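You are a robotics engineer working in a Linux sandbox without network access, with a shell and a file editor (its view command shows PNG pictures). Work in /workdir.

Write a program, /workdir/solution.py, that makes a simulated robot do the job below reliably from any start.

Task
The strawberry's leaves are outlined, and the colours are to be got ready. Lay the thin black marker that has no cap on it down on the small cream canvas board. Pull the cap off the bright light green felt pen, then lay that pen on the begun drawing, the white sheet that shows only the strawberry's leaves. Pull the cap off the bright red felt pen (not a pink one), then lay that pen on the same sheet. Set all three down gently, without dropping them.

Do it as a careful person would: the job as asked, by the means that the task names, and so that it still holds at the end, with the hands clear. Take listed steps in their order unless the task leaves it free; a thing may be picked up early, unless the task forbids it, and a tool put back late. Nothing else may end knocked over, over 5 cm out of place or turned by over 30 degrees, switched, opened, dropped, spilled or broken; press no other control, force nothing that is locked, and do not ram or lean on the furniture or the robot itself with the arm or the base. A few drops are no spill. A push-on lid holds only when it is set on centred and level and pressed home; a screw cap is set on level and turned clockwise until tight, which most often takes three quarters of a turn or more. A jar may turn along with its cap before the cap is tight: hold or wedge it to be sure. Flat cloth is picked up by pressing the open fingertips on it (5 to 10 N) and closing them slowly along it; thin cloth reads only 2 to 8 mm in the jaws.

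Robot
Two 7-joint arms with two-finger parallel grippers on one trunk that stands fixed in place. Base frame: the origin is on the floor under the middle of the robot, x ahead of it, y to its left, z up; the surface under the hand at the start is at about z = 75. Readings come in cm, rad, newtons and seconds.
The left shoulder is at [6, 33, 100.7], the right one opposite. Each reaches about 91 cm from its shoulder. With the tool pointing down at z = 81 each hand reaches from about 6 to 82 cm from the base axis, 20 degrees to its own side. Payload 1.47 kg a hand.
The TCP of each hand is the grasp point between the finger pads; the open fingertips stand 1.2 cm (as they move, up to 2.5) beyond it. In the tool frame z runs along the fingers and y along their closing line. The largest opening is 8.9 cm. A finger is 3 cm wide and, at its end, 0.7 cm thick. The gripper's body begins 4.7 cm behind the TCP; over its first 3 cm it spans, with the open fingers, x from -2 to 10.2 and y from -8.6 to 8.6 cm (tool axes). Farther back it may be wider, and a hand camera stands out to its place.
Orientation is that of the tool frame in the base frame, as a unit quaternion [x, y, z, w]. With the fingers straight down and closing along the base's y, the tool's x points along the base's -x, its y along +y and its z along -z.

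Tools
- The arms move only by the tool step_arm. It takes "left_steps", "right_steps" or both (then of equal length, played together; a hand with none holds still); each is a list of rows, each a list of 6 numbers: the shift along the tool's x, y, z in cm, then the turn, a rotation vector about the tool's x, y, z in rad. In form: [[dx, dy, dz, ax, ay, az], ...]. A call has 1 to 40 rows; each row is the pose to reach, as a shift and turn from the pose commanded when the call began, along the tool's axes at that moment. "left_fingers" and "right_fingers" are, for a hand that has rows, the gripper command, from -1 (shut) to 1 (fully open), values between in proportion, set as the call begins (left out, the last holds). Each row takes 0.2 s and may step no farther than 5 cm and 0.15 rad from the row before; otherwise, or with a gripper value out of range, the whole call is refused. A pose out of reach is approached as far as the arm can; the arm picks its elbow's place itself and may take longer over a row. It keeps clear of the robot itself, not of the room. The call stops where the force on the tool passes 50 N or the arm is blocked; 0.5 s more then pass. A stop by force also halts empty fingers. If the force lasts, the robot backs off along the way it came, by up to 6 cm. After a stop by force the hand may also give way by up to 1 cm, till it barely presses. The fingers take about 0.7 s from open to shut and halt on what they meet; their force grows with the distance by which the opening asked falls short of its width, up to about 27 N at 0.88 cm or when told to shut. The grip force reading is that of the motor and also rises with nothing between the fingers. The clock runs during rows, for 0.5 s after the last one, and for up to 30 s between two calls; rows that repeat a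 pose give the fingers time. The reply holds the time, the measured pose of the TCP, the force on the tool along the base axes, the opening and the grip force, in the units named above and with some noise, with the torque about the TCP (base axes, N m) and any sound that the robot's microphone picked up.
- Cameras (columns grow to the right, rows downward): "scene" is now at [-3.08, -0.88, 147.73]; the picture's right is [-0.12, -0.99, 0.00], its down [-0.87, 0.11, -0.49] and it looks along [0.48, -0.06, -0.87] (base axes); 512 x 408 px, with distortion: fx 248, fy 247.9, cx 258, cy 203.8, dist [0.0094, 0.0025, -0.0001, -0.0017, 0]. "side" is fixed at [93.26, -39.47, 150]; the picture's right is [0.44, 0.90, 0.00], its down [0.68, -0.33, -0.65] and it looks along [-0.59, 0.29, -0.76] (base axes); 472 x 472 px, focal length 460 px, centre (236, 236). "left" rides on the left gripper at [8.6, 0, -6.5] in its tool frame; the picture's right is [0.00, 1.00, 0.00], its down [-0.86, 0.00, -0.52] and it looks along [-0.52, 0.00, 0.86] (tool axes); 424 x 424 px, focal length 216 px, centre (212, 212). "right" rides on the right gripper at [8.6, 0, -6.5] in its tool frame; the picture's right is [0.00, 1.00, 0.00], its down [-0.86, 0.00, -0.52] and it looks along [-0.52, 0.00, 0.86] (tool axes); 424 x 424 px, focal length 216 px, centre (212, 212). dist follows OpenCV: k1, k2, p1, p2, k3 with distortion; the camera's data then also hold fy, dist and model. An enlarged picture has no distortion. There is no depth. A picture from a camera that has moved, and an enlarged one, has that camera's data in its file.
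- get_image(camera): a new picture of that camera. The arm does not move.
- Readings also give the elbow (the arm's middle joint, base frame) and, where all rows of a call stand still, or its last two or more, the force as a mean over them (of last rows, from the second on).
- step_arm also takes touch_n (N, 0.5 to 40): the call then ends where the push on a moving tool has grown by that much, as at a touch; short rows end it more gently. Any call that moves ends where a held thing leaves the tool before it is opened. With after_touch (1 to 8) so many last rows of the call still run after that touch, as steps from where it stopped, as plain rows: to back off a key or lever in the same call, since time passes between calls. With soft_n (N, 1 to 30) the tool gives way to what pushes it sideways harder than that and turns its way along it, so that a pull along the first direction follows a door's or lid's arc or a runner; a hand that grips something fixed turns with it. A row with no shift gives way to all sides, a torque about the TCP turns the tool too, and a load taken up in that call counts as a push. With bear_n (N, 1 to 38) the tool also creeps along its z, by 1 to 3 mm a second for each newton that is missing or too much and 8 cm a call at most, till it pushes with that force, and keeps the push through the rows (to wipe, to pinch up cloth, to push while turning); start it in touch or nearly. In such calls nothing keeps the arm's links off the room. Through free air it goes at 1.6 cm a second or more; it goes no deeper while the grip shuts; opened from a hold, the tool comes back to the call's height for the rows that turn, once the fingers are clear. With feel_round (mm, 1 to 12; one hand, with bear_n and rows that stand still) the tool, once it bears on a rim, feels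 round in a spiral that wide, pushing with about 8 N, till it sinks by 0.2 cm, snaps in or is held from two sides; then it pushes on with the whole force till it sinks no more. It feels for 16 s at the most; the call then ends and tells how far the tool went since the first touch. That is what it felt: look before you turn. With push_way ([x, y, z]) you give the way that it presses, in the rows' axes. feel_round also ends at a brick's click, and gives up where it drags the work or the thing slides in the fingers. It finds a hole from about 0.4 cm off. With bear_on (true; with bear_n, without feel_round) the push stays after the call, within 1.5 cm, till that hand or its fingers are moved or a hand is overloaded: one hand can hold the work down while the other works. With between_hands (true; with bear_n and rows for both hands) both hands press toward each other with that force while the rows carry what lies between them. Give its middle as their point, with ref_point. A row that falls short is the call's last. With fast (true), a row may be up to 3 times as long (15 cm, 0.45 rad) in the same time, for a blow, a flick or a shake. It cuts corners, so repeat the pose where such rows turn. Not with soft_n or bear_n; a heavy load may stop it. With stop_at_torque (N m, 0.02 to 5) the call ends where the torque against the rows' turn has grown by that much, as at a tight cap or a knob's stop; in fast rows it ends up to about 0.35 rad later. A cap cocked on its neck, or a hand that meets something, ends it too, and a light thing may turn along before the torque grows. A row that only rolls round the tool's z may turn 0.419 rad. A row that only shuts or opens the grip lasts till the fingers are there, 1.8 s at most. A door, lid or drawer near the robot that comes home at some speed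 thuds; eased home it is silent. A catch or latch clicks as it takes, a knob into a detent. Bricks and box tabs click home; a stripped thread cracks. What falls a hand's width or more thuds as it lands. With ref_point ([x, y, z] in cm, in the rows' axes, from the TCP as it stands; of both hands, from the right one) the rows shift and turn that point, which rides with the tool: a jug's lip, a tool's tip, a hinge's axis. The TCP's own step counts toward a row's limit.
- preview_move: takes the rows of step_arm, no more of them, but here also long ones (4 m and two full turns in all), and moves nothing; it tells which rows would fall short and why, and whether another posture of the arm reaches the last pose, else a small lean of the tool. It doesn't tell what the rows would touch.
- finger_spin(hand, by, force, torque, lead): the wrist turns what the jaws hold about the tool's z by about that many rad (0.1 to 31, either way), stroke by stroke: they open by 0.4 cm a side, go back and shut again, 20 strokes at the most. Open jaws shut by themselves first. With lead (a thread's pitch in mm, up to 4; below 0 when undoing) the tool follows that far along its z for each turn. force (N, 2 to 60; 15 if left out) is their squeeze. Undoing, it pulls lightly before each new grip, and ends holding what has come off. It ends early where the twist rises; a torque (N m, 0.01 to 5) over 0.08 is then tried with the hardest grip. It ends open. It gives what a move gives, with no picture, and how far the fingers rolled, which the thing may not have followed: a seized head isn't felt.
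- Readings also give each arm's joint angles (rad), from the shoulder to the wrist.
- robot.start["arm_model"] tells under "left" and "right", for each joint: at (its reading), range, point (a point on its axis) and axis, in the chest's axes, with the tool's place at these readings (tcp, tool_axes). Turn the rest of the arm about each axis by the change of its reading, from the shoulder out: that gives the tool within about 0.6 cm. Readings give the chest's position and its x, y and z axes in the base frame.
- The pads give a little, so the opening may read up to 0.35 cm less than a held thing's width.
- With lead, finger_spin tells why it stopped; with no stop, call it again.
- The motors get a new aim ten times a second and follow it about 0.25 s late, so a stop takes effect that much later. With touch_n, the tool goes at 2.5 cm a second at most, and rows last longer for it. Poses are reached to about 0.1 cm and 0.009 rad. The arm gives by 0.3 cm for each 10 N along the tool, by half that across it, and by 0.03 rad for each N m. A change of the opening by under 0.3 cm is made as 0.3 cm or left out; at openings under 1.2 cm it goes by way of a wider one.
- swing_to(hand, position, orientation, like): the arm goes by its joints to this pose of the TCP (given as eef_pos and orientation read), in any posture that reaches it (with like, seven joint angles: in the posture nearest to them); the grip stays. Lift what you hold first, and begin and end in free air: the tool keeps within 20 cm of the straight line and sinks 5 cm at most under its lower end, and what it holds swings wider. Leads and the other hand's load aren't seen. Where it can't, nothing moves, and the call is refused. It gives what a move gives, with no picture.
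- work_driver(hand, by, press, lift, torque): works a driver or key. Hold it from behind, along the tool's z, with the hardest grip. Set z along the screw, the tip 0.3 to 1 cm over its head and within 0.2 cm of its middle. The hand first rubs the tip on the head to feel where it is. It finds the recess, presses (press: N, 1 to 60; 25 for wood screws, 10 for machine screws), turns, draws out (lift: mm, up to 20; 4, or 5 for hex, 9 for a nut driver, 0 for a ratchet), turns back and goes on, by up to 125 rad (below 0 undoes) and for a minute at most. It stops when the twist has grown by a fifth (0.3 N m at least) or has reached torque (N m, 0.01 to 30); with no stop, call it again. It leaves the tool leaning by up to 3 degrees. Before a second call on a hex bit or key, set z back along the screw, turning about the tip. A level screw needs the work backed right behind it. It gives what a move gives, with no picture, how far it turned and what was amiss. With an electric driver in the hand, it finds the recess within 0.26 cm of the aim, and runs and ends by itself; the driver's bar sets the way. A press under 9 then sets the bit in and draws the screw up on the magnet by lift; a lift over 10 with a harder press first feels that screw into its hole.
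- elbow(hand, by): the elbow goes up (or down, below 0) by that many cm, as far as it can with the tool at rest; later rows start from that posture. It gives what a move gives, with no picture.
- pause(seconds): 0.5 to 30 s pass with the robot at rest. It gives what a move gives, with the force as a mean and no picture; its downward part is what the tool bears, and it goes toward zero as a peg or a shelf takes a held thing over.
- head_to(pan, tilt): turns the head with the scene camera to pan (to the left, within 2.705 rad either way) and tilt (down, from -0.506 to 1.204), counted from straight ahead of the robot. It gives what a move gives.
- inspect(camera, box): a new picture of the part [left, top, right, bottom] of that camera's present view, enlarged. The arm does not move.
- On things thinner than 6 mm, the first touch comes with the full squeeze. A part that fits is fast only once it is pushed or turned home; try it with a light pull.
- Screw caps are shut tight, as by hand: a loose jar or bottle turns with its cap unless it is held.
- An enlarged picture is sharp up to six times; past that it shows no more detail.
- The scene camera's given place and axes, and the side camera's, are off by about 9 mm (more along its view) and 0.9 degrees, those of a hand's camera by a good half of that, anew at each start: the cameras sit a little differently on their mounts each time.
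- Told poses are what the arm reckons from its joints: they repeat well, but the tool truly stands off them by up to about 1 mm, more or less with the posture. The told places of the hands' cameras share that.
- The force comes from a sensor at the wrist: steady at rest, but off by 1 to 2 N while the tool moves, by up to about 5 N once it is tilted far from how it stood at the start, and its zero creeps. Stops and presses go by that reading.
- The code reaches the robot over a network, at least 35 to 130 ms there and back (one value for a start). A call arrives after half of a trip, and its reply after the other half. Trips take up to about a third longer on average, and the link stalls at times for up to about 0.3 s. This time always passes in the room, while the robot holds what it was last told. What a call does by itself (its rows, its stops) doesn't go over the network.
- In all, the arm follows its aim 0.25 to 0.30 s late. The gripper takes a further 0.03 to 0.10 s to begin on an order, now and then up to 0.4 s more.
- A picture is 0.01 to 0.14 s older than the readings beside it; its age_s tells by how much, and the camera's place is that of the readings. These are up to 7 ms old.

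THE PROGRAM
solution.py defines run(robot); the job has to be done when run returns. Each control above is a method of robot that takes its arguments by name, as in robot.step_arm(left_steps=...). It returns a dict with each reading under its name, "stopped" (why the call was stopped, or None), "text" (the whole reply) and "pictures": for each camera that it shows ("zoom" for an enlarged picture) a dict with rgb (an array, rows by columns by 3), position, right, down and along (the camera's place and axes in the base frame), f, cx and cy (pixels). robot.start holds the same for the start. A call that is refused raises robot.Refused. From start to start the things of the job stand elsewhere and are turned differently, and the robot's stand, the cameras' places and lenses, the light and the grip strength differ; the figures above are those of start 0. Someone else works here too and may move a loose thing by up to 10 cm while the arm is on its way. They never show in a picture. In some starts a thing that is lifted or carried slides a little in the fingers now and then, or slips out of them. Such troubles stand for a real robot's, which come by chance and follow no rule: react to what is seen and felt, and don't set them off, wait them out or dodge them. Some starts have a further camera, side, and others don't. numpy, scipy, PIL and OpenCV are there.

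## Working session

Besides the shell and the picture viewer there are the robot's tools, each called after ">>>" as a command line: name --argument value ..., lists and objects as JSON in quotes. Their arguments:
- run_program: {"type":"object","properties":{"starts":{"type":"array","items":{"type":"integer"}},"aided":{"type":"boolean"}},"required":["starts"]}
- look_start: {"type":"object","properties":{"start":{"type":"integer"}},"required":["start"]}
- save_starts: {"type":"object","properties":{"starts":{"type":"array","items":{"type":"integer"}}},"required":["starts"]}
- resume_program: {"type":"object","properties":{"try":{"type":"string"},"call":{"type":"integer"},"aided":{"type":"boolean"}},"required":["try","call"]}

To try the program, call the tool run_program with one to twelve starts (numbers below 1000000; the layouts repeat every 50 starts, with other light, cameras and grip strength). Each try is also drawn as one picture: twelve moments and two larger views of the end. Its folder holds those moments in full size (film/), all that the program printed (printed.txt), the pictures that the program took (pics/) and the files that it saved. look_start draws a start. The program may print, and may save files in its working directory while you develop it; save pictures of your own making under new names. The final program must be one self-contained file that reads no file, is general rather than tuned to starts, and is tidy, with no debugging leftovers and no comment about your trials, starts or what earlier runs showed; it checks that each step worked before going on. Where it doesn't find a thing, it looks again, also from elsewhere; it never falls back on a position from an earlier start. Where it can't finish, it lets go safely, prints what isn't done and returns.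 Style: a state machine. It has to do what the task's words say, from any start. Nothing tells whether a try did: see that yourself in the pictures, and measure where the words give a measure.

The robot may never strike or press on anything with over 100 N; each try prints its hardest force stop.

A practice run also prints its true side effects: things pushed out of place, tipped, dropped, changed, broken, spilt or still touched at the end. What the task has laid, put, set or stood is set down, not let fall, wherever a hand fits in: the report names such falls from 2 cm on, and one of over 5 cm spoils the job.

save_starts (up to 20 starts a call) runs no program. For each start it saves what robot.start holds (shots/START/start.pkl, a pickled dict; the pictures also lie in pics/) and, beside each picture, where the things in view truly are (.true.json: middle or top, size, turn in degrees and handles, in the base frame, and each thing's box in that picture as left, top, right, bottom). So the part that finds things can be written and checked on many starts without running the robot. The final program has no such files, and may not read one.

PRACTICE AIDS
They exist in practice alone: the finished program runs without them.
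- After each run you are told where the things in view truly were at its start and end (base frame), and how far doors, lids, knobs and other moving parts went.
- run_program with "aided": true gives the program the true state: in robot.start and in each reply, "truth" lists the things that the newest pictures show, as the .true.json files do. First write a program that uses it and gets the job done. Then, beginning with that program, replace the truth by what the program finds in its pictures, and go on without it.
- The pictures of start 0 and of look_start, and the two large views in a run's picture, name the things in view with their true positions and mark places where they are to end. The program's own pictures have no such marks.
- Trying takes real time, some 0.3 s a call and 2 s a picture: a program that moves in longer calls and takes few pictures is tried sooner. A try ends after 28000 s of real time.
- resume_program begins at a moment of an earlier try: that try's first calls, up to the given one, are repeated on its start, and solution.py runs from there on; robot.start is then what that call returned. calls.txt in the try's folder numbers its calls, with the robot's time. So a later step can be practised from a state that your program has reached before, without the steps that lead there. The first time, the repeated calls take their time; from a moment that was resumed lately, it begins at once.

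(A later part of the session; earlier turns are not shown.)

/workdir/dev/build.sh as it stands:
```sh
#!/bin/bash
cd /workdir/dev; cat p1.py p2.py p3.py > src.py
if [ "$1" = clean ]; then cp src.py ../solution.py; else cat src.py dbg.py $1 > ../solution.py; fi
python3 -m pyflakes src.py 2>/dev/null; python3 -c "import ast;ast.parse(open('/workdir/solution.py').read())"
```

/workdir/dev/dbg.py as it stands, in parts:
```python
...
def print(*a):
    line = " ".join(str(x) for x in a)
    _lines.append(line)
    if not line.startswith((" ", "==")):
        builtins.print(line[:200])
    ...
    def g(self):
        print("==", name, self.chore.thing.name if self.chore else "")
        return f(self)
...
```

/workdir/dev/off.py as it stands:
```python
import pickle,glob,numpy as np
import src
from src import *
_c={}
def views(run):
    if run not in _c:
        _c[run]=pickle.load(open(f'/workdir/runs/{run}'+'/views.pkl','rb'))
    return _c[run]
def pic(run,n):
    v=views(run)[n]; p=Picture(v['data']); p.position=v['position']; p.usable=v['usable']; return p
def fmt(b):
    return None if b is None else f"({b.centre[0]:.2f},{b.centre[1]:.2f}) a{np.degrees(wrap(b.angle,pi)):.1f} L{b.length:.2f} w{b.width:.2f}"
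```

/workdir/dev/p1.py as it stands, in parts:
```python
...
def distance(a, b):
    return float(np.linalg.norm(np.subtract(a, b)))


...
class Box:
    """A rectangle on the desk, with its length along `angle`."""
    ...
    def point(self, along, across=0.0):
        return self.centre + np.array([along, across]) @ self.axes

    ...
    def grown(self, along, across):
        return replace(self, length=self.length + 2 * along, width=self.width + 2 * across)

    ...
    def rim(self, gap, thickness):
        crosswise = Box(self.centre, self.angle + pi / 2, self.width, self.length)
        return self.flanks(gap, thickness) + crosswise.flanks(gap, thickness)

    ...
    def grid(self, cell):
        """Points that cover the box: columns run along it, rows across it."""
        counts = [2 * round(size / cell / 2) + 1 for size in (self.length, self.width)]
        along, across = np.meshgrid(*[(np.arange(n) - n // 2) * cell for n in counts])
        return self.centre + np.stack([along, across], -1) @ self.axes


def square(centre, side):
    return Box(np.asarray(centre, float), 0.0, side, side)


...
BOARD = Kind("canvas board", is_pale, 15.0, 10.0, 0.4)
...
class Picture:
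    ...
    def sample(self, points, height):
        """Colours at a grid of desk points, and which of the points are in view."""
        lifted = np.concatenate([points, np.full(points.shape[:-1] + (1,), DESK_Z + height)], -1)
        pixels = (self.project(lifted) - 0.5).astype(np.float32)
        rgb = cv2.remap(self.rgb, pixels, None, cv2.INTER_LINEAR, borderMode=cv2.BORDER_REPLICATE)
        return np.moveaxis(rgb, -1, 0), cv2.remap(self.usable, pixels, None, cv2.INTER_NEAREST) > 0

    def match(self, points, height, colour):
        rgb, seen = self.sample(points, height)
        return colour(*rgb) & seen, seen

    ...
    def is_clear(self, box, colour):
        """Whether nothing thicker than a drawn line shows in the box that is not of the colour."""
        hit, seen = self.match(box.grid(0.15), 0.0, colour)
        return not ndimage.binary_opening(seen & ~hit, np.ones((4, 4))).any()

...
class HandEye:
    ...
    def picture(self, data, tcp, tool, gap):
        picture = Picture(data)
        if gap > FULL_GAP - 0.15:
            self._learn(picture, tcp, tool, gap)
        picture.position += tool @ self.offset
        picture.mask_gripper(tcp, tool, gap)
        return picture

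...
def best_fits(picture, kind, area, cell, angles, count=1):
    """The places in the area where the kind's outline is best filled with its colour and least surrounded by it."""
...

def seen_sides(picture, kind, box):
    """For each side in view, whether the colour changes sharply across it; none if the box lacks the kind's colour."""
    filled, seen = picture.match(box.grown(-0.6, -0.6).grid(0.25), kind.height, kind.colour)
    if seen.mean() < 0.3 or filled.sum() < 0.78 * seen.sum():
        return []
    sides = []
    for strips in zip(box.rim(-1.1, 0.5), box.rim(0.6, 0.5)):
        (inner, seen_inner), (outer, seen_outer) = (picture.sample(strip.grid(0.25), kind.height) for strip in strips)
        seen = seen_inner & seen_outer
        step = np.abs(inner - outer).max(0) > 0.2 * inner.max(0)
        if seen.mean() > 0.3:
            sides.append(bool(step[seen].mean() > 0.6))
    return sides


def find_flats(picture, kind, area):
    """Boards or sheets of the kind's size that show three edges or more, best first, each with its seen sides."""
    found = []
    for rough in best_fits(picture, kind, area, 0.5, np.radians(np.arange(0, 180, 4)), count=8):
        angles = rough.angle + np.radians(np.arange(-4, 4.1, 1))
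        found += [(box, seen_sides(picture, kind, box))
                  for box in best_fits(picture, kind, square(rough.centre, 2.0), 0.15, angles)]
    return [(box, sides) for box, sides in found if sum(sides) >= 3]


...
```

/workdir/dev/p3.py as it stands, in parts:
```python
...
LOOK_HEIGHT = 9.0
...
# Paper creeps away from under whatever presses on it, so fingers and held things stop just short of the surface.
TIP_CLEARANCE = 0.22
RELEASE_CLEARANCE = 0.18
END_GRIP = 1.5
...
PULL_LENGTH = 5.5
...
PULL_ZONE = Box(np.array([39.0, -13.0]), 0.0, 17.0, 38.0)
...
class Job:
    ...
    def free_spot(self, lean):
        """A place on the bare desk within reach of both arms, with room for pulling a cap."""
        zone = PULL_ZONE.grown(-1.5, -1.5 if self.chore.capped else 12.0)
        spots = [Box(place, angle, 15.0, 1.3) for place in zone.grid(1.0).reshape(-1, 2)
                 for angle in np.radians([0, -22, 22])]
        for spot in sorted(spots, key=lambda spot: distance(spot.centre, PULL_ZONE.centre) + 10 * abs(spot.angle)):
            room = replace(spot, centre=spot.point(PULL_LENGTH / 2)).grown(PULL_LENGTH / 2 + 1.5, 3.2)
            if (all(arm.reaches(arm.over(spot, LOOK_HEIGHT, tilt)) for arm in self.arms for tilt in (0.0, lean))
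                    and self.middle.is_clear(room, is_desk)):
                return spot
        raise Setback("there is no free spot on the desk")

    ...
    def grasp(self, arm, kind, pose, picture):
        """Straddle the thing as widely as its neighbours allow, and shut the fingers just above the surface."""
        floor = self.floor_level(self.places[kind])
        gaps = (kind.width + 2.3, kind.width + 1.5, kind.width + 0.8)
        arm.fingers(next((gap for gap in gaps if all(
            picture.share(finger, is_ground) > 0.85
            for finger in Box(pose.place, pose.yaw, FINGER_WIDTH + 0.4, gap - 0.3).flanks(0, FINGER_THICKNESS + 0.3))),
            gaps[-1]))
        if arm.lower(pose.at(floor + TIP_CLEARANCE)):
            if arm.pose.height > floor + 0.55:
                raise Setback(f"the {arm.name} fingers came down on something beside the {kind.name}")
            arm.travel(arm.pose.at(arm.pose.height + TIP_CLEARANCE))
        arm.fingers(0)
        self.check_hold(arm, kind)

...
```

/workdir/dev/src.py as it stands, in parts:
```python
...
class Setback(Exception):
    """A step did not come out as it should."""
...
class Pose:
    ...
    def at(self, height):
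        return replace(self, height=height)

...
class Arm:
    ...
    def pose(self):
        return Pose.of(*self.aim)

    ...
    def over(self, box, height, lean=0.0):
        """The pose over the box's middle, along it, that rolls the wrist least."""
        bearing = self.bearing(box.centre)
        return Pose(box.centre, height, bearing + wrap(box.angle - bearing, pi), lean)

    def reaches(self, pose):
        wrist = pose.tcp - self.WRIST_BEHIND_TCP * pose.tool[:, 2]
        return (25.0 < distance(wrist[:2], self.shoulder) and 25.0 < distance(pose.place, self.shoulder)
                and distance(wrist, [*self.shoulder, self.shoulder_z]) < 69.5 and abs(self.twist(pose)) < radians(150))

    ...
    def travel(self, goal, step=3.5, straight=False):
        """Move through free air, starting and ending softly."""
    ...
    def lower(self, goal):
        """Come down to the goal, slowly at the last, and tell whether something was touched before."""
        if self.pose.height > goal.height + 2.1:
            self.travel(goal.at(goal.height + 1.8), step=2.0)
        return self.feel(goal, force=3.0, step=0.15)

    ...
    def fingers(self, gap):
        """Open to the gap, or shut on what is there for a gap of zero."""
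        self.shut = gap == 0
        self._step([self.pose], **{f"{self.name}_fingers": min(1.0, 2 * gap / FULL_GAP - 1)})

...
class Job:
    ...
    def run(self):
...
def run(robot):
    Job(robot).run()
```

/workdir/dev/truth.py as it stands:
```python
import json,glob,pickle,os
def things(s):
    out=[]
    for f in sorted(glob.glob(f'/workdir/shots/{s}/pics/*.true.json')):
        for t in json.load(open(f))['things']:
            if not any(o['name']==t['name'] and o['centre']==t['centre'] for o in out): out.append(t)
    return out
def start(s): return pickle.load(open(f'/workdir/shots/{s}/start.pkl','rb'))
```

View /workdir/dev/m.png

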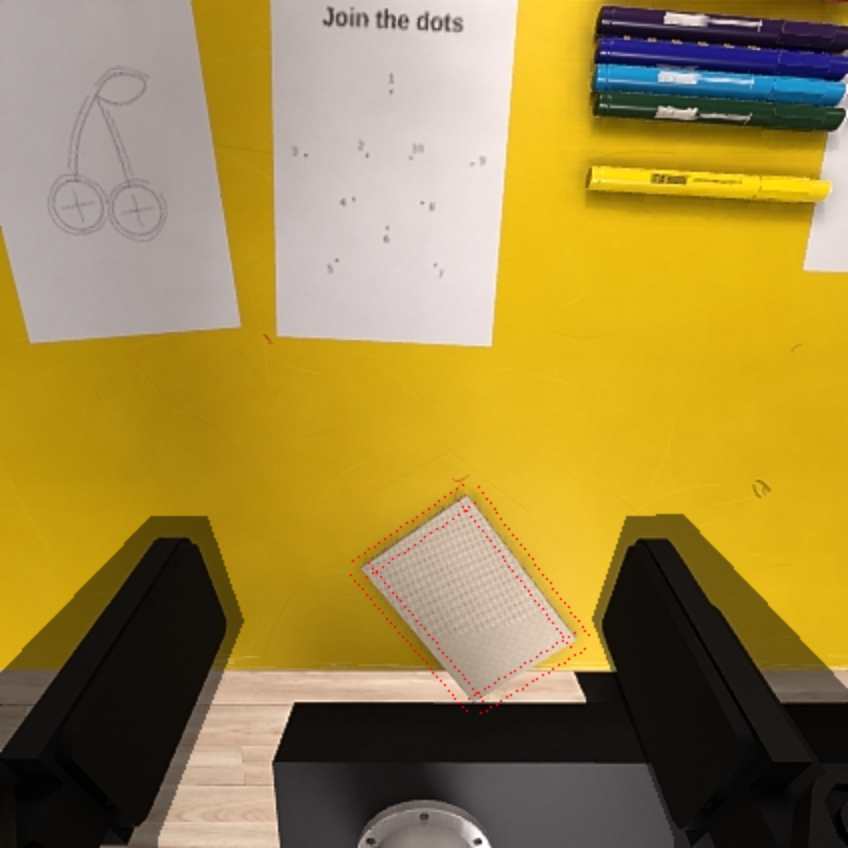

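```bash
cd /workdir/dev && cat > ev2.py <<'E'
from off import *
from truth import things
import sys,os,time
from multiprocessing import Pool
cv2.setNumThreads(1)
def steps(p,kind,box):
    filled, seen = p.match(box.grown(-0.6, -0.6).grid(0.25), kind.height, kind.colour)
    if seen.mean() < 0.3 or filled.sum() < 0.78 * seen.sum(): return []
    out=[]
    for strips in zip(box.rim(-1.1, 0.5), box.rim(0.6, 0.5)):
        (i,si),(o,so)=(p.sample(s.grid(.25),kind.height) for s in strips); seen=si&so
        if seen.mean()>.3: out.append(float(np.median((np.abs(i-o).max(0)/i.max(0))[seen])))
    return out
def job(run):
    s=int(run.split('start')[1])%50
    T=things(s); g=lambda n:[t for t in T if t['name']==n][0]
    bc=np.array(g('canvas board')['centre'][:2]); out=[]
    for n in range(3,min(len(views(run)),24)):
        p=pic(run,n)
        for rough in best_fits(p,BOARD,Box(np.array([45.0, 25.0]), 0.0, 62.0, 70.0),0.5,np.radians(np.arange(0,180,4)),count=8):
            for b in best_fits(p,BOARD,square(rough.centre,2.0),.15,rough.angle+np.radians(np.arange(-4,4.1,2))):
                st=sorted(steps(p,BOARD,b))
                if len(st)>=3: out.append((distance(b.centre,bc)<4.5,np.round(st,2).tolist(),run,n,fmt(b)[:20],p.position[2]>130))
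    return out
if __name__=='__main__':
    runs=[r for r in sorted(os.listdir('../runs')) if r[:3] in sys.argv[1:]]
    with Pool(2) as P: R=sum(P.map(job,runs),[])
    print('true lowest'); [print(r) for r in sorted([r for r in R if r[0]],key=lambda r:r[1][0])[:8]]
    print('true 2nd lowest'); [print(r) for r in sorted([r for r in R if r[0]],key=lambda r:r[1][1])[:4]]
    print('false highest, 4 seen'); [print(r) for r in sorted([r for r in R if not r[0] and len(r[1])==4 and r[1][1]>.15],key=lambda r:-r[1][0])[:10]]
    print('false highest, 3 seen'); [print(r) for r in sorted([r for r in R if not r[0] and len(r[1])==3 and r[4][1]<'4'],key=lambda r:-r[1][0])[:6]]
E
time python3 ev2.py 009 010 011
```

```text
true lowest
(True, [0.05, 0.1, 0.89], '011_start18', 10, '(29.15,27.35) a0.0 L', np.False_)
(True, [0.14, 0.57, 0.7], '011_start12', 8, '(40.77,7.30) a58.0 L', np.False_)
(True, [0.23, 0.56, 0.65, 0.68], '011_start18', 12, '(32.64,29.25) a36.0 ', np.False_)
(True, [0.32, 0.72, 0.72], '011_start12', 5, '(41.50,7.04) a60.0 L', np.False_)
(True, [0.44, 0.6, 0.75, 0.76], '010_start9', 9, '(41.88,3.88) a-86.0 ', np.False_)
(True, [0.44, 0.63, 0.74, 0.78], '011_start12', 12, '(40.81,6.53) a58.0 L', np.False_)
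(True, [0.44, 0.78, 0.8, 0.82], '011_start19', 17, '(28.68,30.37) a12.0 ', np.True_)
(True, [0.45, 0.78, 0.8, 0.82], '011_start19', 4, '(28.63,29.85) a12.0 ', np.True_)
true 2nd lowest
(True, [0.05, 0.1, 0.89], '011_start18', 10, '(29.15,27.35) a0.0 L', np.False_)
(True, [0.23, 0.56, 0.65, 0.68], '011_start18', 12, '(32.64,29.25) a36.0 ', np.False_)
(True, [0.14, 0.57, 0.7], '011_start12', 8, '(40.77,7.30) a58.0 L', np.False_)
(True, [0.44, 0.6, 0.75, 0.76], '010_start9', 9, '(41.88,3.88) a-86.0 ', np.False_)
false highest, 4 seen
(False, [0.04, 0.92, 0.92, 0.93], '009_start1', 4, '(54.43,53.35) a-86.0', np.True_)
(False, [0.04, 0.19, 0.88, 0.9], '011_start15', 21, '(67.69,-9.14) a84.0 ', np.True_)
(False, [0.03, 0.92, 0.93, 0.93], '009_start1', 7, '(52.59,53.10) a-84.0', np.True_)
(False, [0.03, 0.86, 0.91, 0.91], '009_start21', 4, '(52.50,39.22) a84.0 ', np.True_)
(False, [0.03, 0.26, 0.89, 0.9], '010_start3', 13, '(67.89,-10.30) a84.0', np.True_)
(False, [0.03, 0.19, 0.89, 0.92], '010_start3', 16, '(67.46,-10.04) a86.0', np.True_)
(False, [0.03, 0.19, 0.89, 0.91], '010_start3', 19, '(67.61,-10.05) a86.0', np.True_)
(False, [0.03, 0.91, 0.91, 0.92], '010_start6', 4, '(52.18,54.26) a-86.0', np.True_)
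(False, [0.03, 0.91, 0.92, 0.92], '010_start6', 13, '(54.36,53.49) a-86.0', np.True_)
(False, [0.03, 0.86, 0.86, 0.86], '011_start10', 4, '(54.06,53.47) a-86.0', np.True_)
false highest, 3 seen
(False, [0.17, 0.18, 0.21], '011_start15', 11, '(13.85,32.88) a16.0 ', np.True_)
(False, [0.14, 0.16, 0.27], '009_start21', 8, '(22.68,48.99) a-90.0', np.True_)
(False, [0.14, 0.16, 0.63], '010_start6', 12, '(15.61,35.99) a-8.0 ', np.True_)
(False, [0.13, 0.15, 0.25], '009_start21', 18, '(22.33,49.16) a-90.0', np.True_)
(False, [0.13, 0.22, 0.29], '009_start21', 19, '(23.33,49.27) a-90.0', np.True_)
(False, [0.11, 0.13, 0.24], '009_start21', 23, '(22.03,49.16) a-90.0', np.True_)
real	0m42.845s
user	1m14.413s
sys	0m1.582s
```

```bash
cd /workdir/dev && python3 - <<'E'
s=open('p1.py').read()
a=s.index('def seen_sides'); b=s.index('def find_flats')
s=s[:a]+'''def seen_sides(picture, kind, box):
    """For each side in view, whether the colour steps across it; none unless the box has the kind's colour and
    stands out boldly on two sides."""
    filled, seen = picture.match(box.grown(-0.6, -0.6).grid(0.25), kind.height, kind.colour)
    if seen.mean() < 0.3 or filled.sum() < 0.78 * seen.sum():
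        return []
    steps = []
    for strips in zip(box.rim(-1.1, 0.5), box.rim(0.6, 0.5)):
        (inner, seen_inner), (outer, seen_outer) = (picture.sample(strip.grid(0.25), kind.height) for strip in strips)
        seen = seen_inner & seen_outer
        if seen.mean() > 0.3:
            steps.append(float(np.median((np.abs(inner - outer).max(0) / (inner.max(0) + 0.01))[seen])))
    return [step > 0.09 for step in steps] if sum(step > 0.35 for step in steps) >= 2 else []


'''+s[b:]
open('p1.py','w').write(s)

s=open('p3.py').read()
old=s[s.index("        if arm.lower(pose.at(floor + TIP_CLEARANCE)):"):s.index("        arm.fingers(0)\n")]
new='''        if arm.lower(pose.at(floor + TIP_CLEARANCE)):
            if arm.pose.height > floor + 0.75:
                raise Setback(f"the {arm.name} fingers came down on something beside the {kind.name}")
            arm.travel(pose.at(floor + CLEARANCE_AFTER_TOUCH))
'''
s=s.replace(old,new)
s=s.replace('''TIP_CLEARANCE = 0.22
''','''TIP_CLEARANCE = 0.25
CLEARANCE_AFTER_TOUCH = 0.4
''')
s=s.replace("FINGER_THICKNESS + 0.3))),","FINGER_THICKNESS + 0.7))),")
old=s[s.index("        for spot in sorted(spots, key"):s.index('        raise Setback("there is no free spot')]
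new='''        spots.sort(key=lambda spot: distance(spot.centre, PULL_ZONE.centre) + 10 * abs(spot.angle))
        for elbow_room in (5.5, 3.2):
            for spot in spots:
                room = replace(spot, centre=spot.point(PULL_LENGTH / 2)).grown(PULL_LENGTH / 2 + 1.5, elbow_room)
                if (all(arm.reaches(arm.over(spot, LOOK_HEIGHT, tilt)) for arm in self.arms for tilt in (0.0, lean))
                        and self.middle.is_clear(room, is_desk)):
                    return spot
'''
s=s.replace(old,new)
open('p3.py','w').write(s)
E
./build.sh; time python3 ev_board.py 009 010 011 | grep -v "^0"
```

```text
  FALSE pic9 (53.04,12.40) a-56.0 L15.00 w10.00 [True, True, True] 26
  FALSE pic11 (55.39,-0.31) a32.0 L15.00 w10.00 [True, True, True] 26
real	1m31.300s
user	2m50.573s
sys	0m3.584s
```

>>> run_program --starts '[10,20,22,23,24,25,26,27,28,29]'

```text
start 10: the program ran to its end; ended at 213 s after 117 calls; force stops 0; side effects: none; picture: runs/012_start10/film.png
truly, at the start (base frame, cm): fine marker middle [65.4, -12.6, 75.5], turned 142.0 degrees; canvas board middle [28.9, 26.4, 75.2], turned -82.0 degrees; lime felt pen middle [36.0, -7.0, 75.6], turned -90.0 degrees; begun strawberry drawing middle [62.1, -7.6, 75.0], its own corners [[52.0, 7.5, 75.0], [51.2, -22.2, 75.0], [72.2, -22.7, 75.0], [73.0, 7.0, 75.0]], 100% lying open; felt pen middle [36.0, -17.0, 75.6], turned -90.0 degrees; felt pen middle [57.1, 15.5, 75.6], turned -3.0 degrees; felt pen cap middle [56.8, 9.7, 75.6], turned -3.0 degrees; felt pen cap middle [30.3, -17.0, 75.6], turned -90.0 degrees; forest felt pen middle [61.2, 15.3, 75.6], turned -4.0 degrees; forest felt pen cap middle [60.8, 9.6, 75.6], turned -4.0 degrees; sky felt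 pen middle [62.6, 15.5, 75.6], turned -4.0 degrees; sky felt pen cap middle [62.2, 9.8, 75.6], turned -4.0 degrees; navy felt pen middle [64.0, 15.5, 75.6], turned 86.0 degrees; lime felt pen cap middle [30.3, -7.0, 75.6], turned -90.0 degrees; navy felt pen cap middle [63.5, 9.7, 75.6], turned 86.0 degrees; felt pen middle [65.5, 15.5, 75.6], turned -4.0 degrees
truly, at the end (base frame, cm): fine marker middle [29.2, 26.5, 75.9], turned -172.0 degrees; canvas board middle [28.9, 26.4, 75.2], turned -82.0 degrees; lime felt pen middle [63.0, -8.6, 75.7], turned -2.0 degrees; begun strawberry drawing middle [62.1, -7.6, 75.0], its own corners [[52.0, 7.5, 75.0], [51.2, -22.2, 75.0], [72.2, -22.7, 75.0], [73.0, 7.0, 75.0]], 100% lying open; felt pen middle [58.1, -8.2, 75.7], turned -2.0 degrees; pencil sketch of cherries middle [58.5, 53.5, 75.0], its own corners [[47.5, 60.1, 75.0], [48.6, 45.4, 75.0], [69.5, 46.8, 75.0], [68.5, 61.6, 75.0]], 100% lying open; strawberry colouring page middle [58.5, -47.5, 75.0], its own corners [[47.5, -33.0, 75.0], [48.5, -62.7, 75.0], [69.5, -62.0, 75.0], [68.5, -32.3, 75.0]], 100% lying open; ruler middle [64.0, 68.5, 75.1], turned -2.0 degrees; dot-to-dot sheet middle [58.0, 35.0, 75.0], its own corners [[47.9, 42.9, 75.0], [47.1, 28.2, 75.0], [68.1, 27.0, 75.0], [68.9, 41.8, 75.0]], 100% lying open; paint dish middle [66.5, -75.0, 77.3], turned -90.0 degrees
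Done: the marker lies on the board and both uncapped pens lie on the drawing.
head [0.12 1.09] eye [[-0.42, -0.02, 0.36], [-0.68, -0.04, 0.35]]

start 20: the program ran to its end; ended at 222 s after 116 calls; force stops 0; side effects: none; picture: runs/012_start20/film.png
truly, at the start (base frame, cm): fine marker middle [65.4, -17.6, 75.5], turned 142.0 degrees; canvas board middle [28.7, 15.6, 75.2], turned -138.0 degrees; lime felt pen middle [36.0, -12.0, 75.6], turned -90.0 degrees; begun strawberry drawing middle [62.1, -12.6, 75.0], its own corners [[52.0, 2.5, 75.0], [51.2, -27.2, 75.0], [72.2, -27.7, 75.0], [73.0, 2.0, 75.0]], 100% lying open; felt pen middle [36.0, -22.0, 75.6], turned -90.0 degrees; felt pen cap middle [30.3, -22.0, 75.6], turned -90.0 degrees; felt pen cap middle [56.8, 4.7, 75.6], turned -3.0 degrees; lime felt pen cap middle [30.3, -12.0, 75.6], turned -90.0 degrees; felt pen middle [57.1, 10.5, 75.6], turned -3.0 degrees; forest felt pen cap middle [60.8, 4.6, 75.6], turned -4.0 degrees; strawberry colouring page middle [58.5, -52.5, 75.0], its own corners [[47.5, -38.0, 75.0], [48.5, -67.7, 75.0], [69.5, -67.0, 75.0], [68.5, -37.3, 75.0]], 100% lying open; sky felt pen cap middle [62.2, 4.8, 75.6], turned -4.0 degrees; forest felt pen middle [61.2, 10.3, 75.6], turned -4.0 degrees; navy felt pen cap middle [63.5, 4.7, 75.6], turned 86.0 degrees; sky felt pen middle [62.6, 10.5, 75.6], turned -4.0 degrees; fine marker cap middle [70.8, -34.2, 75.7], turned 70.0 degrees
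truly, at the end (base frame, cm): fine marker middle [28.7, 15.6, 75.9], turned 132.0 degrees; canvas board middle [28.7, 15.6, 75.2], turned -138.0 degrees; lime felt pen middle [61.8, -12.8, 75.7], turned -1.0 degrees; begun strawberry drawing middle [62.1, -12.6, 75.0], its own corners [[52.0, 2.6, 75.0], [51.2, -27.1, 75.0], [72.2, -27.7, 75.0], [73.0, 2.0, 75.0]], 100% lying open; felt pen middle [56.8, -12.9, 75.7], turned -1.0 degrees; strawberry colouring page middle [58.5, -52.5, 75.0], its own corners [[47.5, -38.0, 75.0], [48.5, -67.7, 75.0], [69.5, -67.0, 75.0], [68.5, -37.3, 75.0]], 100% lying open; pencil sketch of cherries middle [58.5, 48.5, 75.0], its own corners [[47.5, 55.1, 75.0], [48.5, 40.4, 75.0], [69.5, 41.8, 75.0], [68.5, 56.6, 75.0]], 100% lying open; ruler middle [64.0, 63.5, 75.1], turned -2.0 degrees; felt pen cap middle [30.3, -22.0, 75.6], turned -90.0 degrees; dot-to-dot sheet middle [58.0, 30.0, 75.0], its own corners [[47.9, 37.9, 75.0], [47.1, 23.2, 75.0], [68.1, 22.0, 75.0], [68.9, 36.8, 75.0]], 100% lying open; paint dish middle [66.5, -80.0, 77.3], turned -90.0 degrees
Done: the marker lies on the board and both uncapped pens lie on the drawing.
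head [ 0.1  -1.94] eye [[-0.08, -0.39, -0.63], [-0.2, 0.23, 0.89]]

start 22: the program ran to its end; ended at 209 s after 107 calls; force stops 0; side effects: none; picture: runs/012_start22/film.png
truly, at the start (base frame, cm): fine marker middle [65.4, -17.6, 75.5], turned 142.0 degrees; canvas board middle [33.4, 0.9, 75.2], turned -150.0 degrees; lime felt pen middle [36.1, -12.0, 75.6], turned -90.0 degrees; begun strawberry drawing middle [62.1, -12.6, 75.0], its own corners [[52.0, 2.5, 75.0], [51.3, -27.1, 75.0], [72.2, -27.7, 75.0], [73.0, 2.0, 75.0]], 100% lying open; felt pen middle [36.1, -22.0, 75.6], turned -90.0 degrees; forest felt pen middle [61.2, 10.3, 75.6], turned -4.0 degrees; felt pen middle [57.1, 10.5, 75.6], turned -3.0 degrees; sky felt pen middle [62.6, 10.5, 75.6], turned -4.0 degrees; navy felt pen middle [64.0, 10.5, 75.6], turned 86.0 degrees; felt pen middle [65.5, 10.5, 75.6], turned -4.0 degrees; forest felt pen cap middle [60.8, 4.6, 75.6], turned -4.0 degrees; magenta felt pen cap middle [68.6, 15.2, 75.6], turned -5.0 degrees; sky felt pen cap middle [62.2, 4.8, 75.6], turned -4.0 degrees; felt pen cap middle [56.8, 4.7, 75.6], turned -3.0 degrees; magenta felt pen middle [68.1, 9.5, 75.6], turned -5.0 degrees; navy felt pen cap middle [63.5, 4.7, 75.6], turned 86.0 degrees
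truly, at the end (base frame, cm): fine marker middle [33.5, 0.8, 75.9], turned 120.0 degrees; canvas board middle [33.4, 0.9, 75.2], turned -150.0 degrees; lime felt pen middle [61.7, -12.6, 75.7], turned -1.0 degrees; begun strawberry drawing middle [62.1, -12.6, 75.0], its own corners [[52.0, 2.5, 75.0], [51.3, -27.1, 75.0], [72.2, -27.7, 75.0], [73.0, 2.0, 75.0]], 100% lying open; felt pen middle [56.7, -12.7, 75.7], turned -1.0 degrees; strawberry colouring page middle [58.5, -52.5, 75.0], its own corners [[47.5, -38.0, 75.0], [48.5, -67.7, 75.0], [69.5, -67.0, 75.0], [68.5, -37.3, 75.0]], 100% lying open; pencil sketch of cherries middle [58.5, 48.5, 75.0], its own corners [[47.5, 55.1, 75.0], [48.5, 40.4, 75.0], [69.5, 41.9, 75.0], [68.5, 56.6, 75.0]], 100% lying open; ruler middle [64.0, 63.5, 75.1], turned -2.0 degrees; felt pen cap middle [30.3, -22.0, 75.6], turned -90.0 degrees; dot-to-dot sheet middle [58.0, 30.0, 75.0], its own corners [[47.9, 37.9, 75.0], [47.1, 23.2, 75.0], [68.1, 22.1, 75.0], [68.9, 36.8, 75.0]], 100% lying open; paint dish middle [66.5, -80.0, 77.3], turned -90.0 degrees
Done: the marker lies on the board and both uncapped pens lie on the drawing.
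head [-0.77 -0.28] eye [[-0.17, 0.22, 0.5], [-0.88, -0.0, -0.05]]

start 23: the program ran to its end; ended at 209 s after 109 calls; force stops 0; side effects: none; picture: runs/012_start23/film.png
truly, at the start (base frame, cm): fine marker middle [70.4, -12.6, 75.5], turned 142.0 degrees; canvas board middle [33.5, 9.3, 75.2], turned 45.0 degrees; lime felt pen middle [41.0, -7.0, 75.6], turned -90.0 degrees; begun strawberry drawing middle [67.1, -7.6, 75.0], its own corners [[57.0, 7.5, 75.0], [56.2, -22.2, 75.0], [77.2, -22.7, 75.0], [78.0, 7.0, 75.0]], 100% lying open; felt pen middle [41.0, -17.0, 75.6], turned -90.0 degrees; strawberry colouring page middle [63.5, -47.5, 75.0], its own corners [[52.5, -33.0, 75.0], [53.5, -62.7, 75.0], [74.5, -62.0, 75.0], [73.5, -32.3, 75.0]], 100% lying open; felt pen cap middle [35.3, -17.0, 75.6], turned -90.0 degrees; felt pen cap middle [61.8, 9.7, 75.6], turned -3.0 degrees; felt pen middle [62.1, 15.5, 75.6], turned -3.0 degrees; fine marker cap middle [75.8, -29.2, 75.7], turned 70.0 degrees; lime felt pen cap middle [35.3, -7.0, 75.6], turned -90.0 degrees; forest felt pen cap middle [65.8, 9.6, 75.6], turned -4.0 degrees; forest felt pen middle [66.2, 15.3, 75.6], turned -4.0 degrees; sky felt pen cap middle [67.2, 9.8, 75.6], turned -4.0 degrees; sky felt pen middle [67.6, 15.5, 75.6], turned -4.0 degrees; navy felt pen cap middle [68.5, 9.7, 75.6], turned 86.0 degrees
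truly, at the end (base frame, cm): fine marker middle [33.3, 9.1, 75.9], turned 135.0 degrees; canvas board middle [33.5, 9.3, 75.2], turned 45.0 degrees; lime felt pen middle [67.3, -7.9, 75.7], turned -1.0 degrees; begun strawberry drawing middle [67.1, -7.6, 75.0], its own corners [[57.0, 7.5, 75.0], [56.2, -22.2, 75.0], [77.2, -22.7, 75.0], [78.0, 7.0, 75.0]], 100% lying open; felt pen middle [62.2, -8.0, 75.7], turned -1.0 degrees; pencil sketch of cherries middle [63.5, 53.5, 75.0], its own corners [[52.5, 60.1, 75.0], [53.6, 45.4, 75.0], [74.5, 46.8, 75.0], [73.5, 61.6, 75.0]], 100% lying open; strawberry colouring page middle [63.5, -47.5, 75.0], its own corners [[52.5, -33.0, 75.0], [53.5, -62.7, 75.0], [74.5, -62.0, 75.0], [73.5, -32.3, 75.0]], 100% lying open; ruler middle [69.0, 68.5, 75.1], turned -2.0 degrees; dot-to-dot sheet middle [63.0, 35.0, 75.0], its own corners [[52.9, 42.9, 75.0], [52.1, 28.1, 75.0], [73.1, 27.0, 75.0], [73.9, 41.8, 75.0]], 100% lying open; left table drawer middle [48.7, 30.0, 65.5], slid to 0.0 (shut 0.0, open 32.0)
truly, parts that move: left table drawer slides from 0 (shut) to 320 (open) mm: 0 at the start, 0 to 0 on the way, 0 at the end; right table drawer slides from 0 (shut) to 320 (open) mm: 0 at the start, 0 to 0 on the way, 0 at the end
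Done: the marker lies on the board and both uncapped pens lie on the drawing.
head [ 1.81 -0.44] eye [[0.54, 0.03, -0.35], [0.2, -0.17, -0.36]]

start 24: the program ran to its end; ended at 208 s after 107 calls; force stops 0; side effects: none; picture: runs/012_start24/film.png
truly, at the start (base frame, cm): fine marker middle [65.4, -12.6, 75.5], turned 142.0 degrees; canvas board middle [34.7, 17.7, 75.2], turned -167.0 degrees; lime felt pen middle [36.0, -7.0, 75.6], turned -90.0 degrees; begun strawberry drawing middle [62.1, -7.6, 75.0], its own corners [[52.0, 7.5, 75.0], [51.2, -22.2, 75.0], [72.2, -22.7, 75.0], [73.0, 7.0, 75.0]], 100% lying open; felt pen middle [36.0, -17.0, 75.6], turned -90.0 degrees; navy felt pen middle [64.0, 15.5, 75.6], turned 86.0 degrees; sky felt pen middle [62.6, 15.5, 75.6], turned -4.0 degrees; felt pen middle [65.5, 15.5, 75.6], turned -4.0 degrees; forest felt pen middle [61.2, 15.3, 75.6], turned -4.0 degrees; magenta felt pen middle [68.1, 14.5, 75.6], turned -5.0 degrees; salmon felt pen middle [69.6, 15.2, 75.6], turned -5.0 degrees; magenta felt pen cap middle [68.6, 20.2, 75.6], turned -5.0 degrees; felt pen middle [57.1, 15.5, 75.6], turned -3.0 degrees; navy felt pen cap middle [63.5, 9.7, 75.6], turned 86.0 degrees; felt pen cap middle [65.1, 9.7, 75.6], turned -4.0 degrees; sky felt pen cap middle [62.2, 9.8, 75.6], turned -4.0 degrees
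truly, at the end (base frame, cm): fine marker middle [34.7, 17.4, 75.9], turned 103.0 degrees; canvas board middle [34.7, 17.7, 75.2], turned -167.0 degrees; lime felt pen middle [61.5, -8.1, 75.7], turned 0.0 degrees; begun strawberry drawing middle [62.1, -7.6, 75.0], its own corners [[52.0, 7.5, 75.0], [51.3, -22.2, 75.0], [72.3, -22.7, 75.0], [73.0, 7.0, 75.0]], 100% lying open; felt pen middle [56.7, -8.0, 75.7], turned -1.0 degrees; pencil sketch of cherries middle [58.5, 53.5, 75.0], its own corners [[47.5, 60.1, 75.0], [48.6, 45.4, 75.0], [69.5, 46.8, 75.0], [68.5, 61.6, 75.0]], 100% lying open; strawberry colouring page middle [58.5, -47.5, 75.0], its own corners [[47.5, -33.0, 75.0], [48.5, -62.7, 75.0], [69.5, -62.0, 75.0], [68.5, -32.3, 75.0]], 100% lying open; ruler middle [64.0, 68.5, 75.1], turned -2.0 degrees; dot-to-dot sheet middle [58.0, 35.0, 75.0], its own corners [[47.9, 42.9, 75.0], [47.1, 28.2, 75.0], [68.1, 27.0, 75.0], [68.9, 41.8, 75.0]], 100% lying open; paint dish middle [66.5, -75.0, 77.3], turned -90.0 degrees
truly, parts that move: ink pad lid turns from 0 (shut) to 180 (open) degrees: 180 at the start, 180 to 180 on the way, 180 at the end
Done: the marker lies on the board and both uncapped pens lie on the drawing.
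head [0.93 0.83] eye [[-0.45, 0.24, 0.59], [0.42, 0.52, -0.55]]

start 25: the program ran to its end; ended at 206 s after 107 calls; force stops 0; side effects: none; picture: runs/012_start25/film.png
truly, at the start (base frame, cm): fine marker middle [65.4, -12.6, 75.5], turned 142.0 degrees; canvas board middle [34.7, 3.6, 75.2], turned -13.0 degrees; lime felt pen middle [36.1, -7.0, 75.6], turned -90.0 degrees; begun strawberry drawing middle [62.1, -7.6, 75.0], its own corners [[52.0, 7.5, 75.0], [51.3, -22.1, 75.0], [72.2, -22.7, 75.0], [73.0, 7.0, 75.0]], 100% lying open; felt pen middle [36.1, -17.0, 75.6], turned -90.0 degrees; strawberry colouring page middle [58.5, -47.5, 75.0], its own corners [[47.5, -33.0, 75.0], [48.5, -62.7, 75.0], [69.5, -62.0, 75.0], [68.5, -32.3, 75.0]], 100% lying open; felt pen cap middle [56.8, 9.7, 75.6], turned -3.0 degrees; fine marker cap middle [70.8, -29.1, 75.7], turned 70.0 degrees; felt pen middle [57.1, 15.5, 75.6], turned -3.0 degrees; forest felt pen cap middle [60.8, 9.6, 75.6], turned -4.0 degrees; sky felt pen cap middle [62.2, 9.8, 75.6], turned -4.0 degrees; navy felt pen cap middle [63.5, 9.7, 75.6], turned 86.0 degrees; forest felt pen middle [61.2, 15.3, 75.6], turned -4.0 degrees; sky felt pen middle [62.6, 15.5, 75.6], turned -4.0 degrees; felt pen cap middle [65.1, 9.7, 75.6], turned -4.0 degrees; navy felt pen middle [64.0, 15.5, 75.6], turned 86.0 degrees
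truly, at the end (base frame, cm): fine marker middle [34.7, 3.6, 75.9], turned 76.0 degrees; canvas board middle [34.7, 3.6, 75.2], turned -13.0 degrees; lime felt pen middle [62.0, -8.0, 75.7], turned -2.0 degrees; begun strawberry drawing middle [62.1, -7.6, 75.0], its own corners [[52.0, 7.5, 75.0], [51.3, -22.1, 75.0], [72.2, -22.7, 75.0], [73.0, 7.0, 75.0]], 100% lying open; felt pen middle [57.0, -7.8, 75.7], turned -2.0 degrees; pencil sketch of cherries middle [58.5, 53.5, 75.0], its own corners [[47.5, 60.1, 75.0], [48.5, 45.4, 75.0], [69.5, 46.9, 75.0], [68.5, 61.6, 75.0]], 100% lying open; strawberry colouring page middle [58.5, -47.5, 75.0], its own corners [[47.5, -33.0, 75.0], [48.5, -62.7, 75.0], [69.5, -62.0, 75.0], [68.5, -32.3, 75.0]], 100% lying open; ruler middle [64.0, 68.5, 75.1], turned -2.0 degrees; dot-to-dot sheet middle [58.0, 35.0, 75.0], its own corners [[47.9, 42.9, 75.0], [47.1, 28.2, 75.0], [68.1, 27.1, 75.0], [68.9, 41.8, 75.0]], 100% lying open; paint dish middle [66.5, -75.0, 77.3], turned -90.0 degrees
Done: the marker lies on the board and both uncapped pens lie on the drawing.
head [ 1.74 -0.06] eye [[-0.48, -0.41, 0.33], [-0.2, -0.47, 0.02]]

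start 26: the program ran to its end; ended at 217 s after 110 calls; force stops 0; side effects: none; picture: runs/012_start26/film.png
truly, at the start (base frame, cm): fine marker middle [70.4, -17.6, 75.5], turned 142.0 degrees; canvas board middle [33.2, 2.7, 75.2], turned -15.0 degrees; lime felt pen middle [41.0, -12.0, 75.6], turned -90.0 degrees; begun strawberry drawing middle [67.1, -12.6, 75.0], its own corners [[57.0, 2.5, 75.0], [56.2, -27.2, 75.0], [77.2, -27.7, 75.0], [78.0, 2.0, 75.0]], 100% lying open; felt pen middle [41.0, -22.0, 75.6], turned -90.0 degrees; felt pen cap middle [35.3, -22.0, 75.6], turned -90.0 degrees; lime felt pen cap middle [35.3, -12.0, 75.6], turned -90.0 degrees; felt pen middle [62.1, 10.5, 75.6], turned -3.0 degrees; felt pen cap middle [61.8, 4.7, 75.6], turned -3.0 degrees; forest felt pen middle [66.2, 10.3, 75.6], turned -4.0 degrees; forest felt pen cap middle [65.8, 4.6, 75.6], turned -4.0 degrees; sky felt pen middle [67.6, 10.5, 75.6], turned -4.0 degrees; sky felt pen cap middle [67.2, 4.8, 75.6], turned -4.0 degrees; navy felt pen middle [69.0, 10.5, 75.6], turned 86.0 degrees; navy felt pen cap middle [68.5, 4.7, 75.6], turned 86.0 degrees; felt pen middle [70.5, 10.5, 75.6], turned -4.0 degrees
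truly, at the end (base frame, cm): fine marker middle [33.4, 2.7, 75.9], turned 74.0 degrees; canvas board middle [33.2, 2.7, 75.2], turned -15.0 degrees; lime felt pen middle [67.3, -13.5, 75.7], turned -2.0 degrees; begun strawberry drawing middle [67.1, -12.6, 75.0], its own corners [[57.0, 2.5, 75.0], [56.3, -27.2, 75.0], [77.3, -27.7, 75.0], [78.0, 2.0, 75.0]], 100% lying open; felt pen middle [62.4, -13.5, 75.7], turned -2.0 degrees; right table drawer middle [48.7, -45.0, 65.5], slid to 0.0 (shut 0.0, open 32.0); strawberry colouring page middle [63.5, -52.5, 75.0], its own corners [[52.5, -38.0, 75.0], [53.5, -67.7, 75.0], [74.5, -67.0, 75.0], [73.5, -37.3, 75.0]], 100% lying open; pencil sketch of cherries middle [63.5, 48.5, 75.0], its own corners [[52.5, 55.1, 75.0], [53.5, 40.4, 75.0], [74.5, 41.8, 75.0], [73.5, 56.6, 75.0]], 100% lying open; felt pen cap middle [35.3, -22.0, 75.6], turned -90.0 degrees; ruler middle [69.0, 63.5, 75.1], turned -2.0 degrees
truly, parts that move: right table drawer slides from 0 (shut) to 320 (open) mm: 0 at the start, 0 to 0 on the way, 0 at the end; left table drawer slides from 0 (shut) to 320 (open) mm: 0 at the start, 0 to 0 on the way, 0 at the end
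Done: the marker lies on the board and both uncapped pens lie on the drawing.
head [-0.7   1.44] eye [[0.24, 0.05, 0.71], [-0.36, 0.03, 0.26]]

start 27: the program ran to its end; ended at 294 s after 177 calls; force stops 0; side effects: none; picture: runs/012_start27/film.png
truly, at the start (base frame, cm): fine marker middle [65.4, -7.6, 75.5], turned 142.0 degrees; canvas board middle [40.1, 29.7, 75.2], turned -103.0 degrees; lime felt pen middle [36.0, -2.0, 75.6], turned -90.0 degrees; begun strawberry drawing middle [62.1, -2.6, 75.0], its own corners [[52.0, 12.5, 75.0], [51.2, -17.2, 75.0], [72.2, -17.7, 75.0], [73.0, 12.0, 75.0]], 100% lying open; felt pen middle [36.0, -12.0, 75.6], turned -90.0 degrees; felt pen cap middle [30.3, -12.0, 75.6], turned -90.0 degrees; lime felt pen cap middle [30.3, -2.0, 75.6], turned -90.0 degrees; felt pen middle [57.1, 20.5, 75.6], turned -3.0 degrees; felt pen cap middle [56.8, 14.7, 75.6], turned -3.0 degrees; forest felt pen middle [61.2, 20.3, 75.6], turned -4.0 degrees; forest felt pen cap middle [60.8, 14.6, 75.6], turned -4.0 degrees; sky felt pen middle [62.6, 20.5, 75.6], turned -4.0 degrees; sky felt pen cap middle [62.2, 14.8, 75.6], turned -4.0 degrees; navy felt pen middle [64.0, 20.5, 75.6], turned 86.0 degrees; navy felt pen cap middle [63.5, 14.7, 75.6], turned 86.0 degrees; felt pen middle [65.5, 20.5, 75.6], turned -4.0 degrees
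truly, at the end (base frame, cm): fine marker middle [42.3, 29.0, 75.9], turned 169.0 degrees; canvas board middle [40.5, 28.6, 75.2], turned -102.0 degrees; lime felt pen middle [62.4, -2.6, 75.7], turned -1.0 degrees; begun strawberry drawing middle [62.1, -2.6, 75.0], its own corners [[52.0, 12.5, 75.0], [51.2, -17.2, 75.0], [72.2, -17.7, 75.0], [73.0, 12.0, 75.0]], 100% lying open; felt pen middle [57.2, -2.5, 75.7], turned -1.0 degrees; pencil sketch of cherries middle [58.5, 58.5, 75.0], its own corners [[47.5, 65.1, 75.0], [48.6, 50.4, 75.0], [69.5, 51.8, 75.0], [68.5, 66.6, 75.0]], 100% lying open; strawberry colouring page middle [58.5, -42.5, 75.0], its own corners [[47.5, -28.0, 75.0], [48.5, -57.7, 75.0], [69.5, -57.0, 75.0], [68.5, -27.3, 75.0]], 100% lying open; dot-to-dot sheet middle [58.0, 40.0, 75.0], its own corners [[47.9, 47.9, 75.0], [47.1, 33.2, 75.0], [68.1, 32.0, 75.0], [68.9, 46.8, 75.0]], 100% lying open; ruler middle [64.0, 73.5, 75.1], turned -2.0 degrees; paint dish middle [66.5, -70.0, 77.3], turned -90.0 degrees; pencil middle [71.9, 50.7, 75.4], turned 4.0 degrees
CARRY: no place was found for the black marker
Done: the marker lies on the board and both uncapped pens lie on the drawing.
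head [ 0.36 -0.98] eye [[-0.8, -0.08, 1.06], [0.0, 0.0, 0.0]]

start 28: the program ran to its end; ended at 224 s after 109 calls; force stops 0; side effects: none; picture: runs/012_start28/film.png
truly, at the start (base frame, cm): fine marker middle [70.4, -17.6, 75.5], turned 142.0 degrees; canvas board middle [36.5, 7.4, 75.2], turned 110.0 degrees; lime felt pen middle [41.0, -12.0, 75.6], turned -90.0 degrees; begun strawberry drawing middle [67.1, -12.6, 75.0], its own corners [[57.0, 2.5, 75.0], [56.2, -27.2, 75.0], [77.2, -27.7, 75.0], [78.0, 2.0, 75.0]], 100% lying open; felt pen middle [41.0, -22.0, 75.6], turned -90.0 degrees; felt pen cap middle [35.3, -22.0, 75.6], turned -90.0 degrees; felt pen cap middle [61.8, 4.7, 75.6], turned -3.0 degrees; felt pen middle [62.1, 10.5, 75.6], turned -3.0 degrees; forest felt pen cap middle [65.8, 4.6, 75.6], turned -4.0 degrees; lime felt pen cap middle [35.3, -12.0, 75.6], turned -90.0 degrees; sky felt pen cap middle [67.2, 4.8, 75.6], turned -4.0 degrees; forest felt pen middle [66.2, 10.3, 75.6], turned -4.0 degrees; navy felt pen cap middle [68.5, 4.7, 75.6], turned 86.0 degrees; sky felt pen middle [67.6, 10.5, 75.6], turned -4.0 degrees; felt pen cap middle [70.1, 4.7, 75.6], turned -4.0 degrees; navy felt pen middle [69.0, 10.5, 75.6], turned 86.0 degrees
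truly, at the end (base frame, cm): fine marker middle [36.4, 7.1, 75.9], turned -160.0 degrees; canvas board middle [36.5, 7.4, 75.2], turned 110.0 degrees; lime felt pen middle [67.6, -13.4, 75.7], turned -2.0 degrees; begun strawberry drawing middle [67.1, -12.6, 75.0], its own corners [[57.0, 2.5, 75.0], [56.2, -27.2, 75.0], [77.2, -27.7, 75.0], [78.0, 2.0, 75.0]], 100% lying open; felt pen middle [62.8, -13.2, 75.7], turned -2.0 degrees; strawberry colouring page middle [63.5, -52.5, 75.0], its own corners [[52.5, -38.0, 75.0], [53.5, -67.7, 75.0], [74.5, -67.0, 75.0], [73.5, -37.3, 75.0]], 100% lying open; pencil sketch of cherries middle [63.5, 48.5, 75.0], its own corners [[52.5, 55.1, 75.0], [53.5, 40.4, 75.0], [74.5, 41.8, 75.0], [73.5, 56.6, 75.0]], 100% lying open; felt pen cap middle [35.3, -22.0, 75.6], turned -90.0 degrees; ruler middle [69.0, 63.5, 75.1], turned -2.0 degrees
truly, parts that move: left table drawer slides from 0 (shut) to 320 (open) mm: 0 at the start, 0 to 0 on the way, 0 at the end
Done: the marker lies on the board and both uncapped pens lie on the drawing.
head [-0.86 -0.  ] eye [[-0.33, 0.17, 0.72], [0.52, -0.34, -0.04]]

start 29: the program ran to its end; ended at 211 s after 119 calls; force stops 0; side effects: none; picture: runs/012_start29/film.png
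truly, at the start (base frame, cm): fine marker middle [65.4, -12.6, 75.5], turned 142.0 degrees; canvas board middle [28.2, 26.7, 75.2], turned -157.0 degrees; lime felt pen middle [36.0, -7.0, 75.6], turned -90.0 degrees; begun strawberry drawing middle [62.1, -7.6, 75.0], its own corners [[52.0, 7.5, 75.0], [51.2, -22.2, 75.0], [72.2, -22.7, 75.0], [73.0, 7.0, 75.0]], 100% lying open; felt pen middle [36.0, -17.0, 75.6], turned -90.0 degrees; felt pen cap middle [30.3, -17.0, 75.6], turned -90.0 degrees; felt pen middle [57.1, 15.5, 75.6], turned -3.0 degrees; lime felt pen cap middle [30.3, -7.0, 75.6], turned -90.0 degrees; felt pen cap middle [56.8, 9.7, 75.6], turned -3.0 degrees; forest felt pen middle [61.2, 15.3, 75.6], turned -4.0 degrees; forest felt pen cap middle [60.8, 9.6, 75.6], turned -4.0 degrees; sky felt pen middle [62.6, 15.5, 75.6], turned -4.0 degrees; sky felt pen cap middle [62.2, 9.8, 75.6], turned -4.0 degrees; navy felt pen middle [64.0, 15.5, 75.6], turned 86.0 degrees; navy felt pen cap middle [63.5, 9.7, 75.6], turned 86.0 degrees; felt pen middle [65.5, 15.5, 75.6], turned -4.0 degrees
truly, at the end (base frame, cm): fine marker middle [28.2, 26.7, 75.9], turned 113.0 degrees; canvas board middle [28.2, 26.7, 75.2], turned -157.0 degrees; lime felt pen middle [62.0, -8.3, 75.7], turned -2.0 degrees; begun strawberry drawing middle [62.1, -7.6, 75.0], its own corners [[52.0, 7.5, 75.0], [51.3, -22.2, 75.0], [72.3, -22.7, 75.0], [73.0, 7.0, 75.0]], 100% lying open; felt pen middle [57.3, -8.2, 75.7], turned -2.0 degrees; pencil sketch of cherries middle [58.5, 53.5, 75.0], its own corners [[47.5, 60.1, 75.0], [48.6, 45.4, 75.0], [69.5, 46.8, 75.0], [68.5, 61.6, 75.0]], 100% lying open; strawberry colouring page middle [58.5, -47.5, 75.0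], its own corners [[47.5, -33.0, 75.0], [48.5, -62.7, 75.0], [69.5, -62.0, 75.0], [68.5, -32.3, 75.0]], 100% lying open; ruler middle [64.0, 68.5, 75.1], turned -2.0 degrees; dot-to-dot sheet middle [58.0, 35.0, 75.0], its own corners [[47.9, 42.9, 75.0], [47.1, 28.2, 75.0], [68.1, 27.0, 75.0], [68.9, 41.8, 75.0]], 100% lying open; paint dish middle [66.5, -75.0, 77.3], turned -90.0 degrees
Done: the marker lies on the board and both uncapped pens lie on the drawing.
head [0.75 0.4 ] eye [[-0.07, -0.25, 0.15], [-0.13, 0.59, 0.59]]
```

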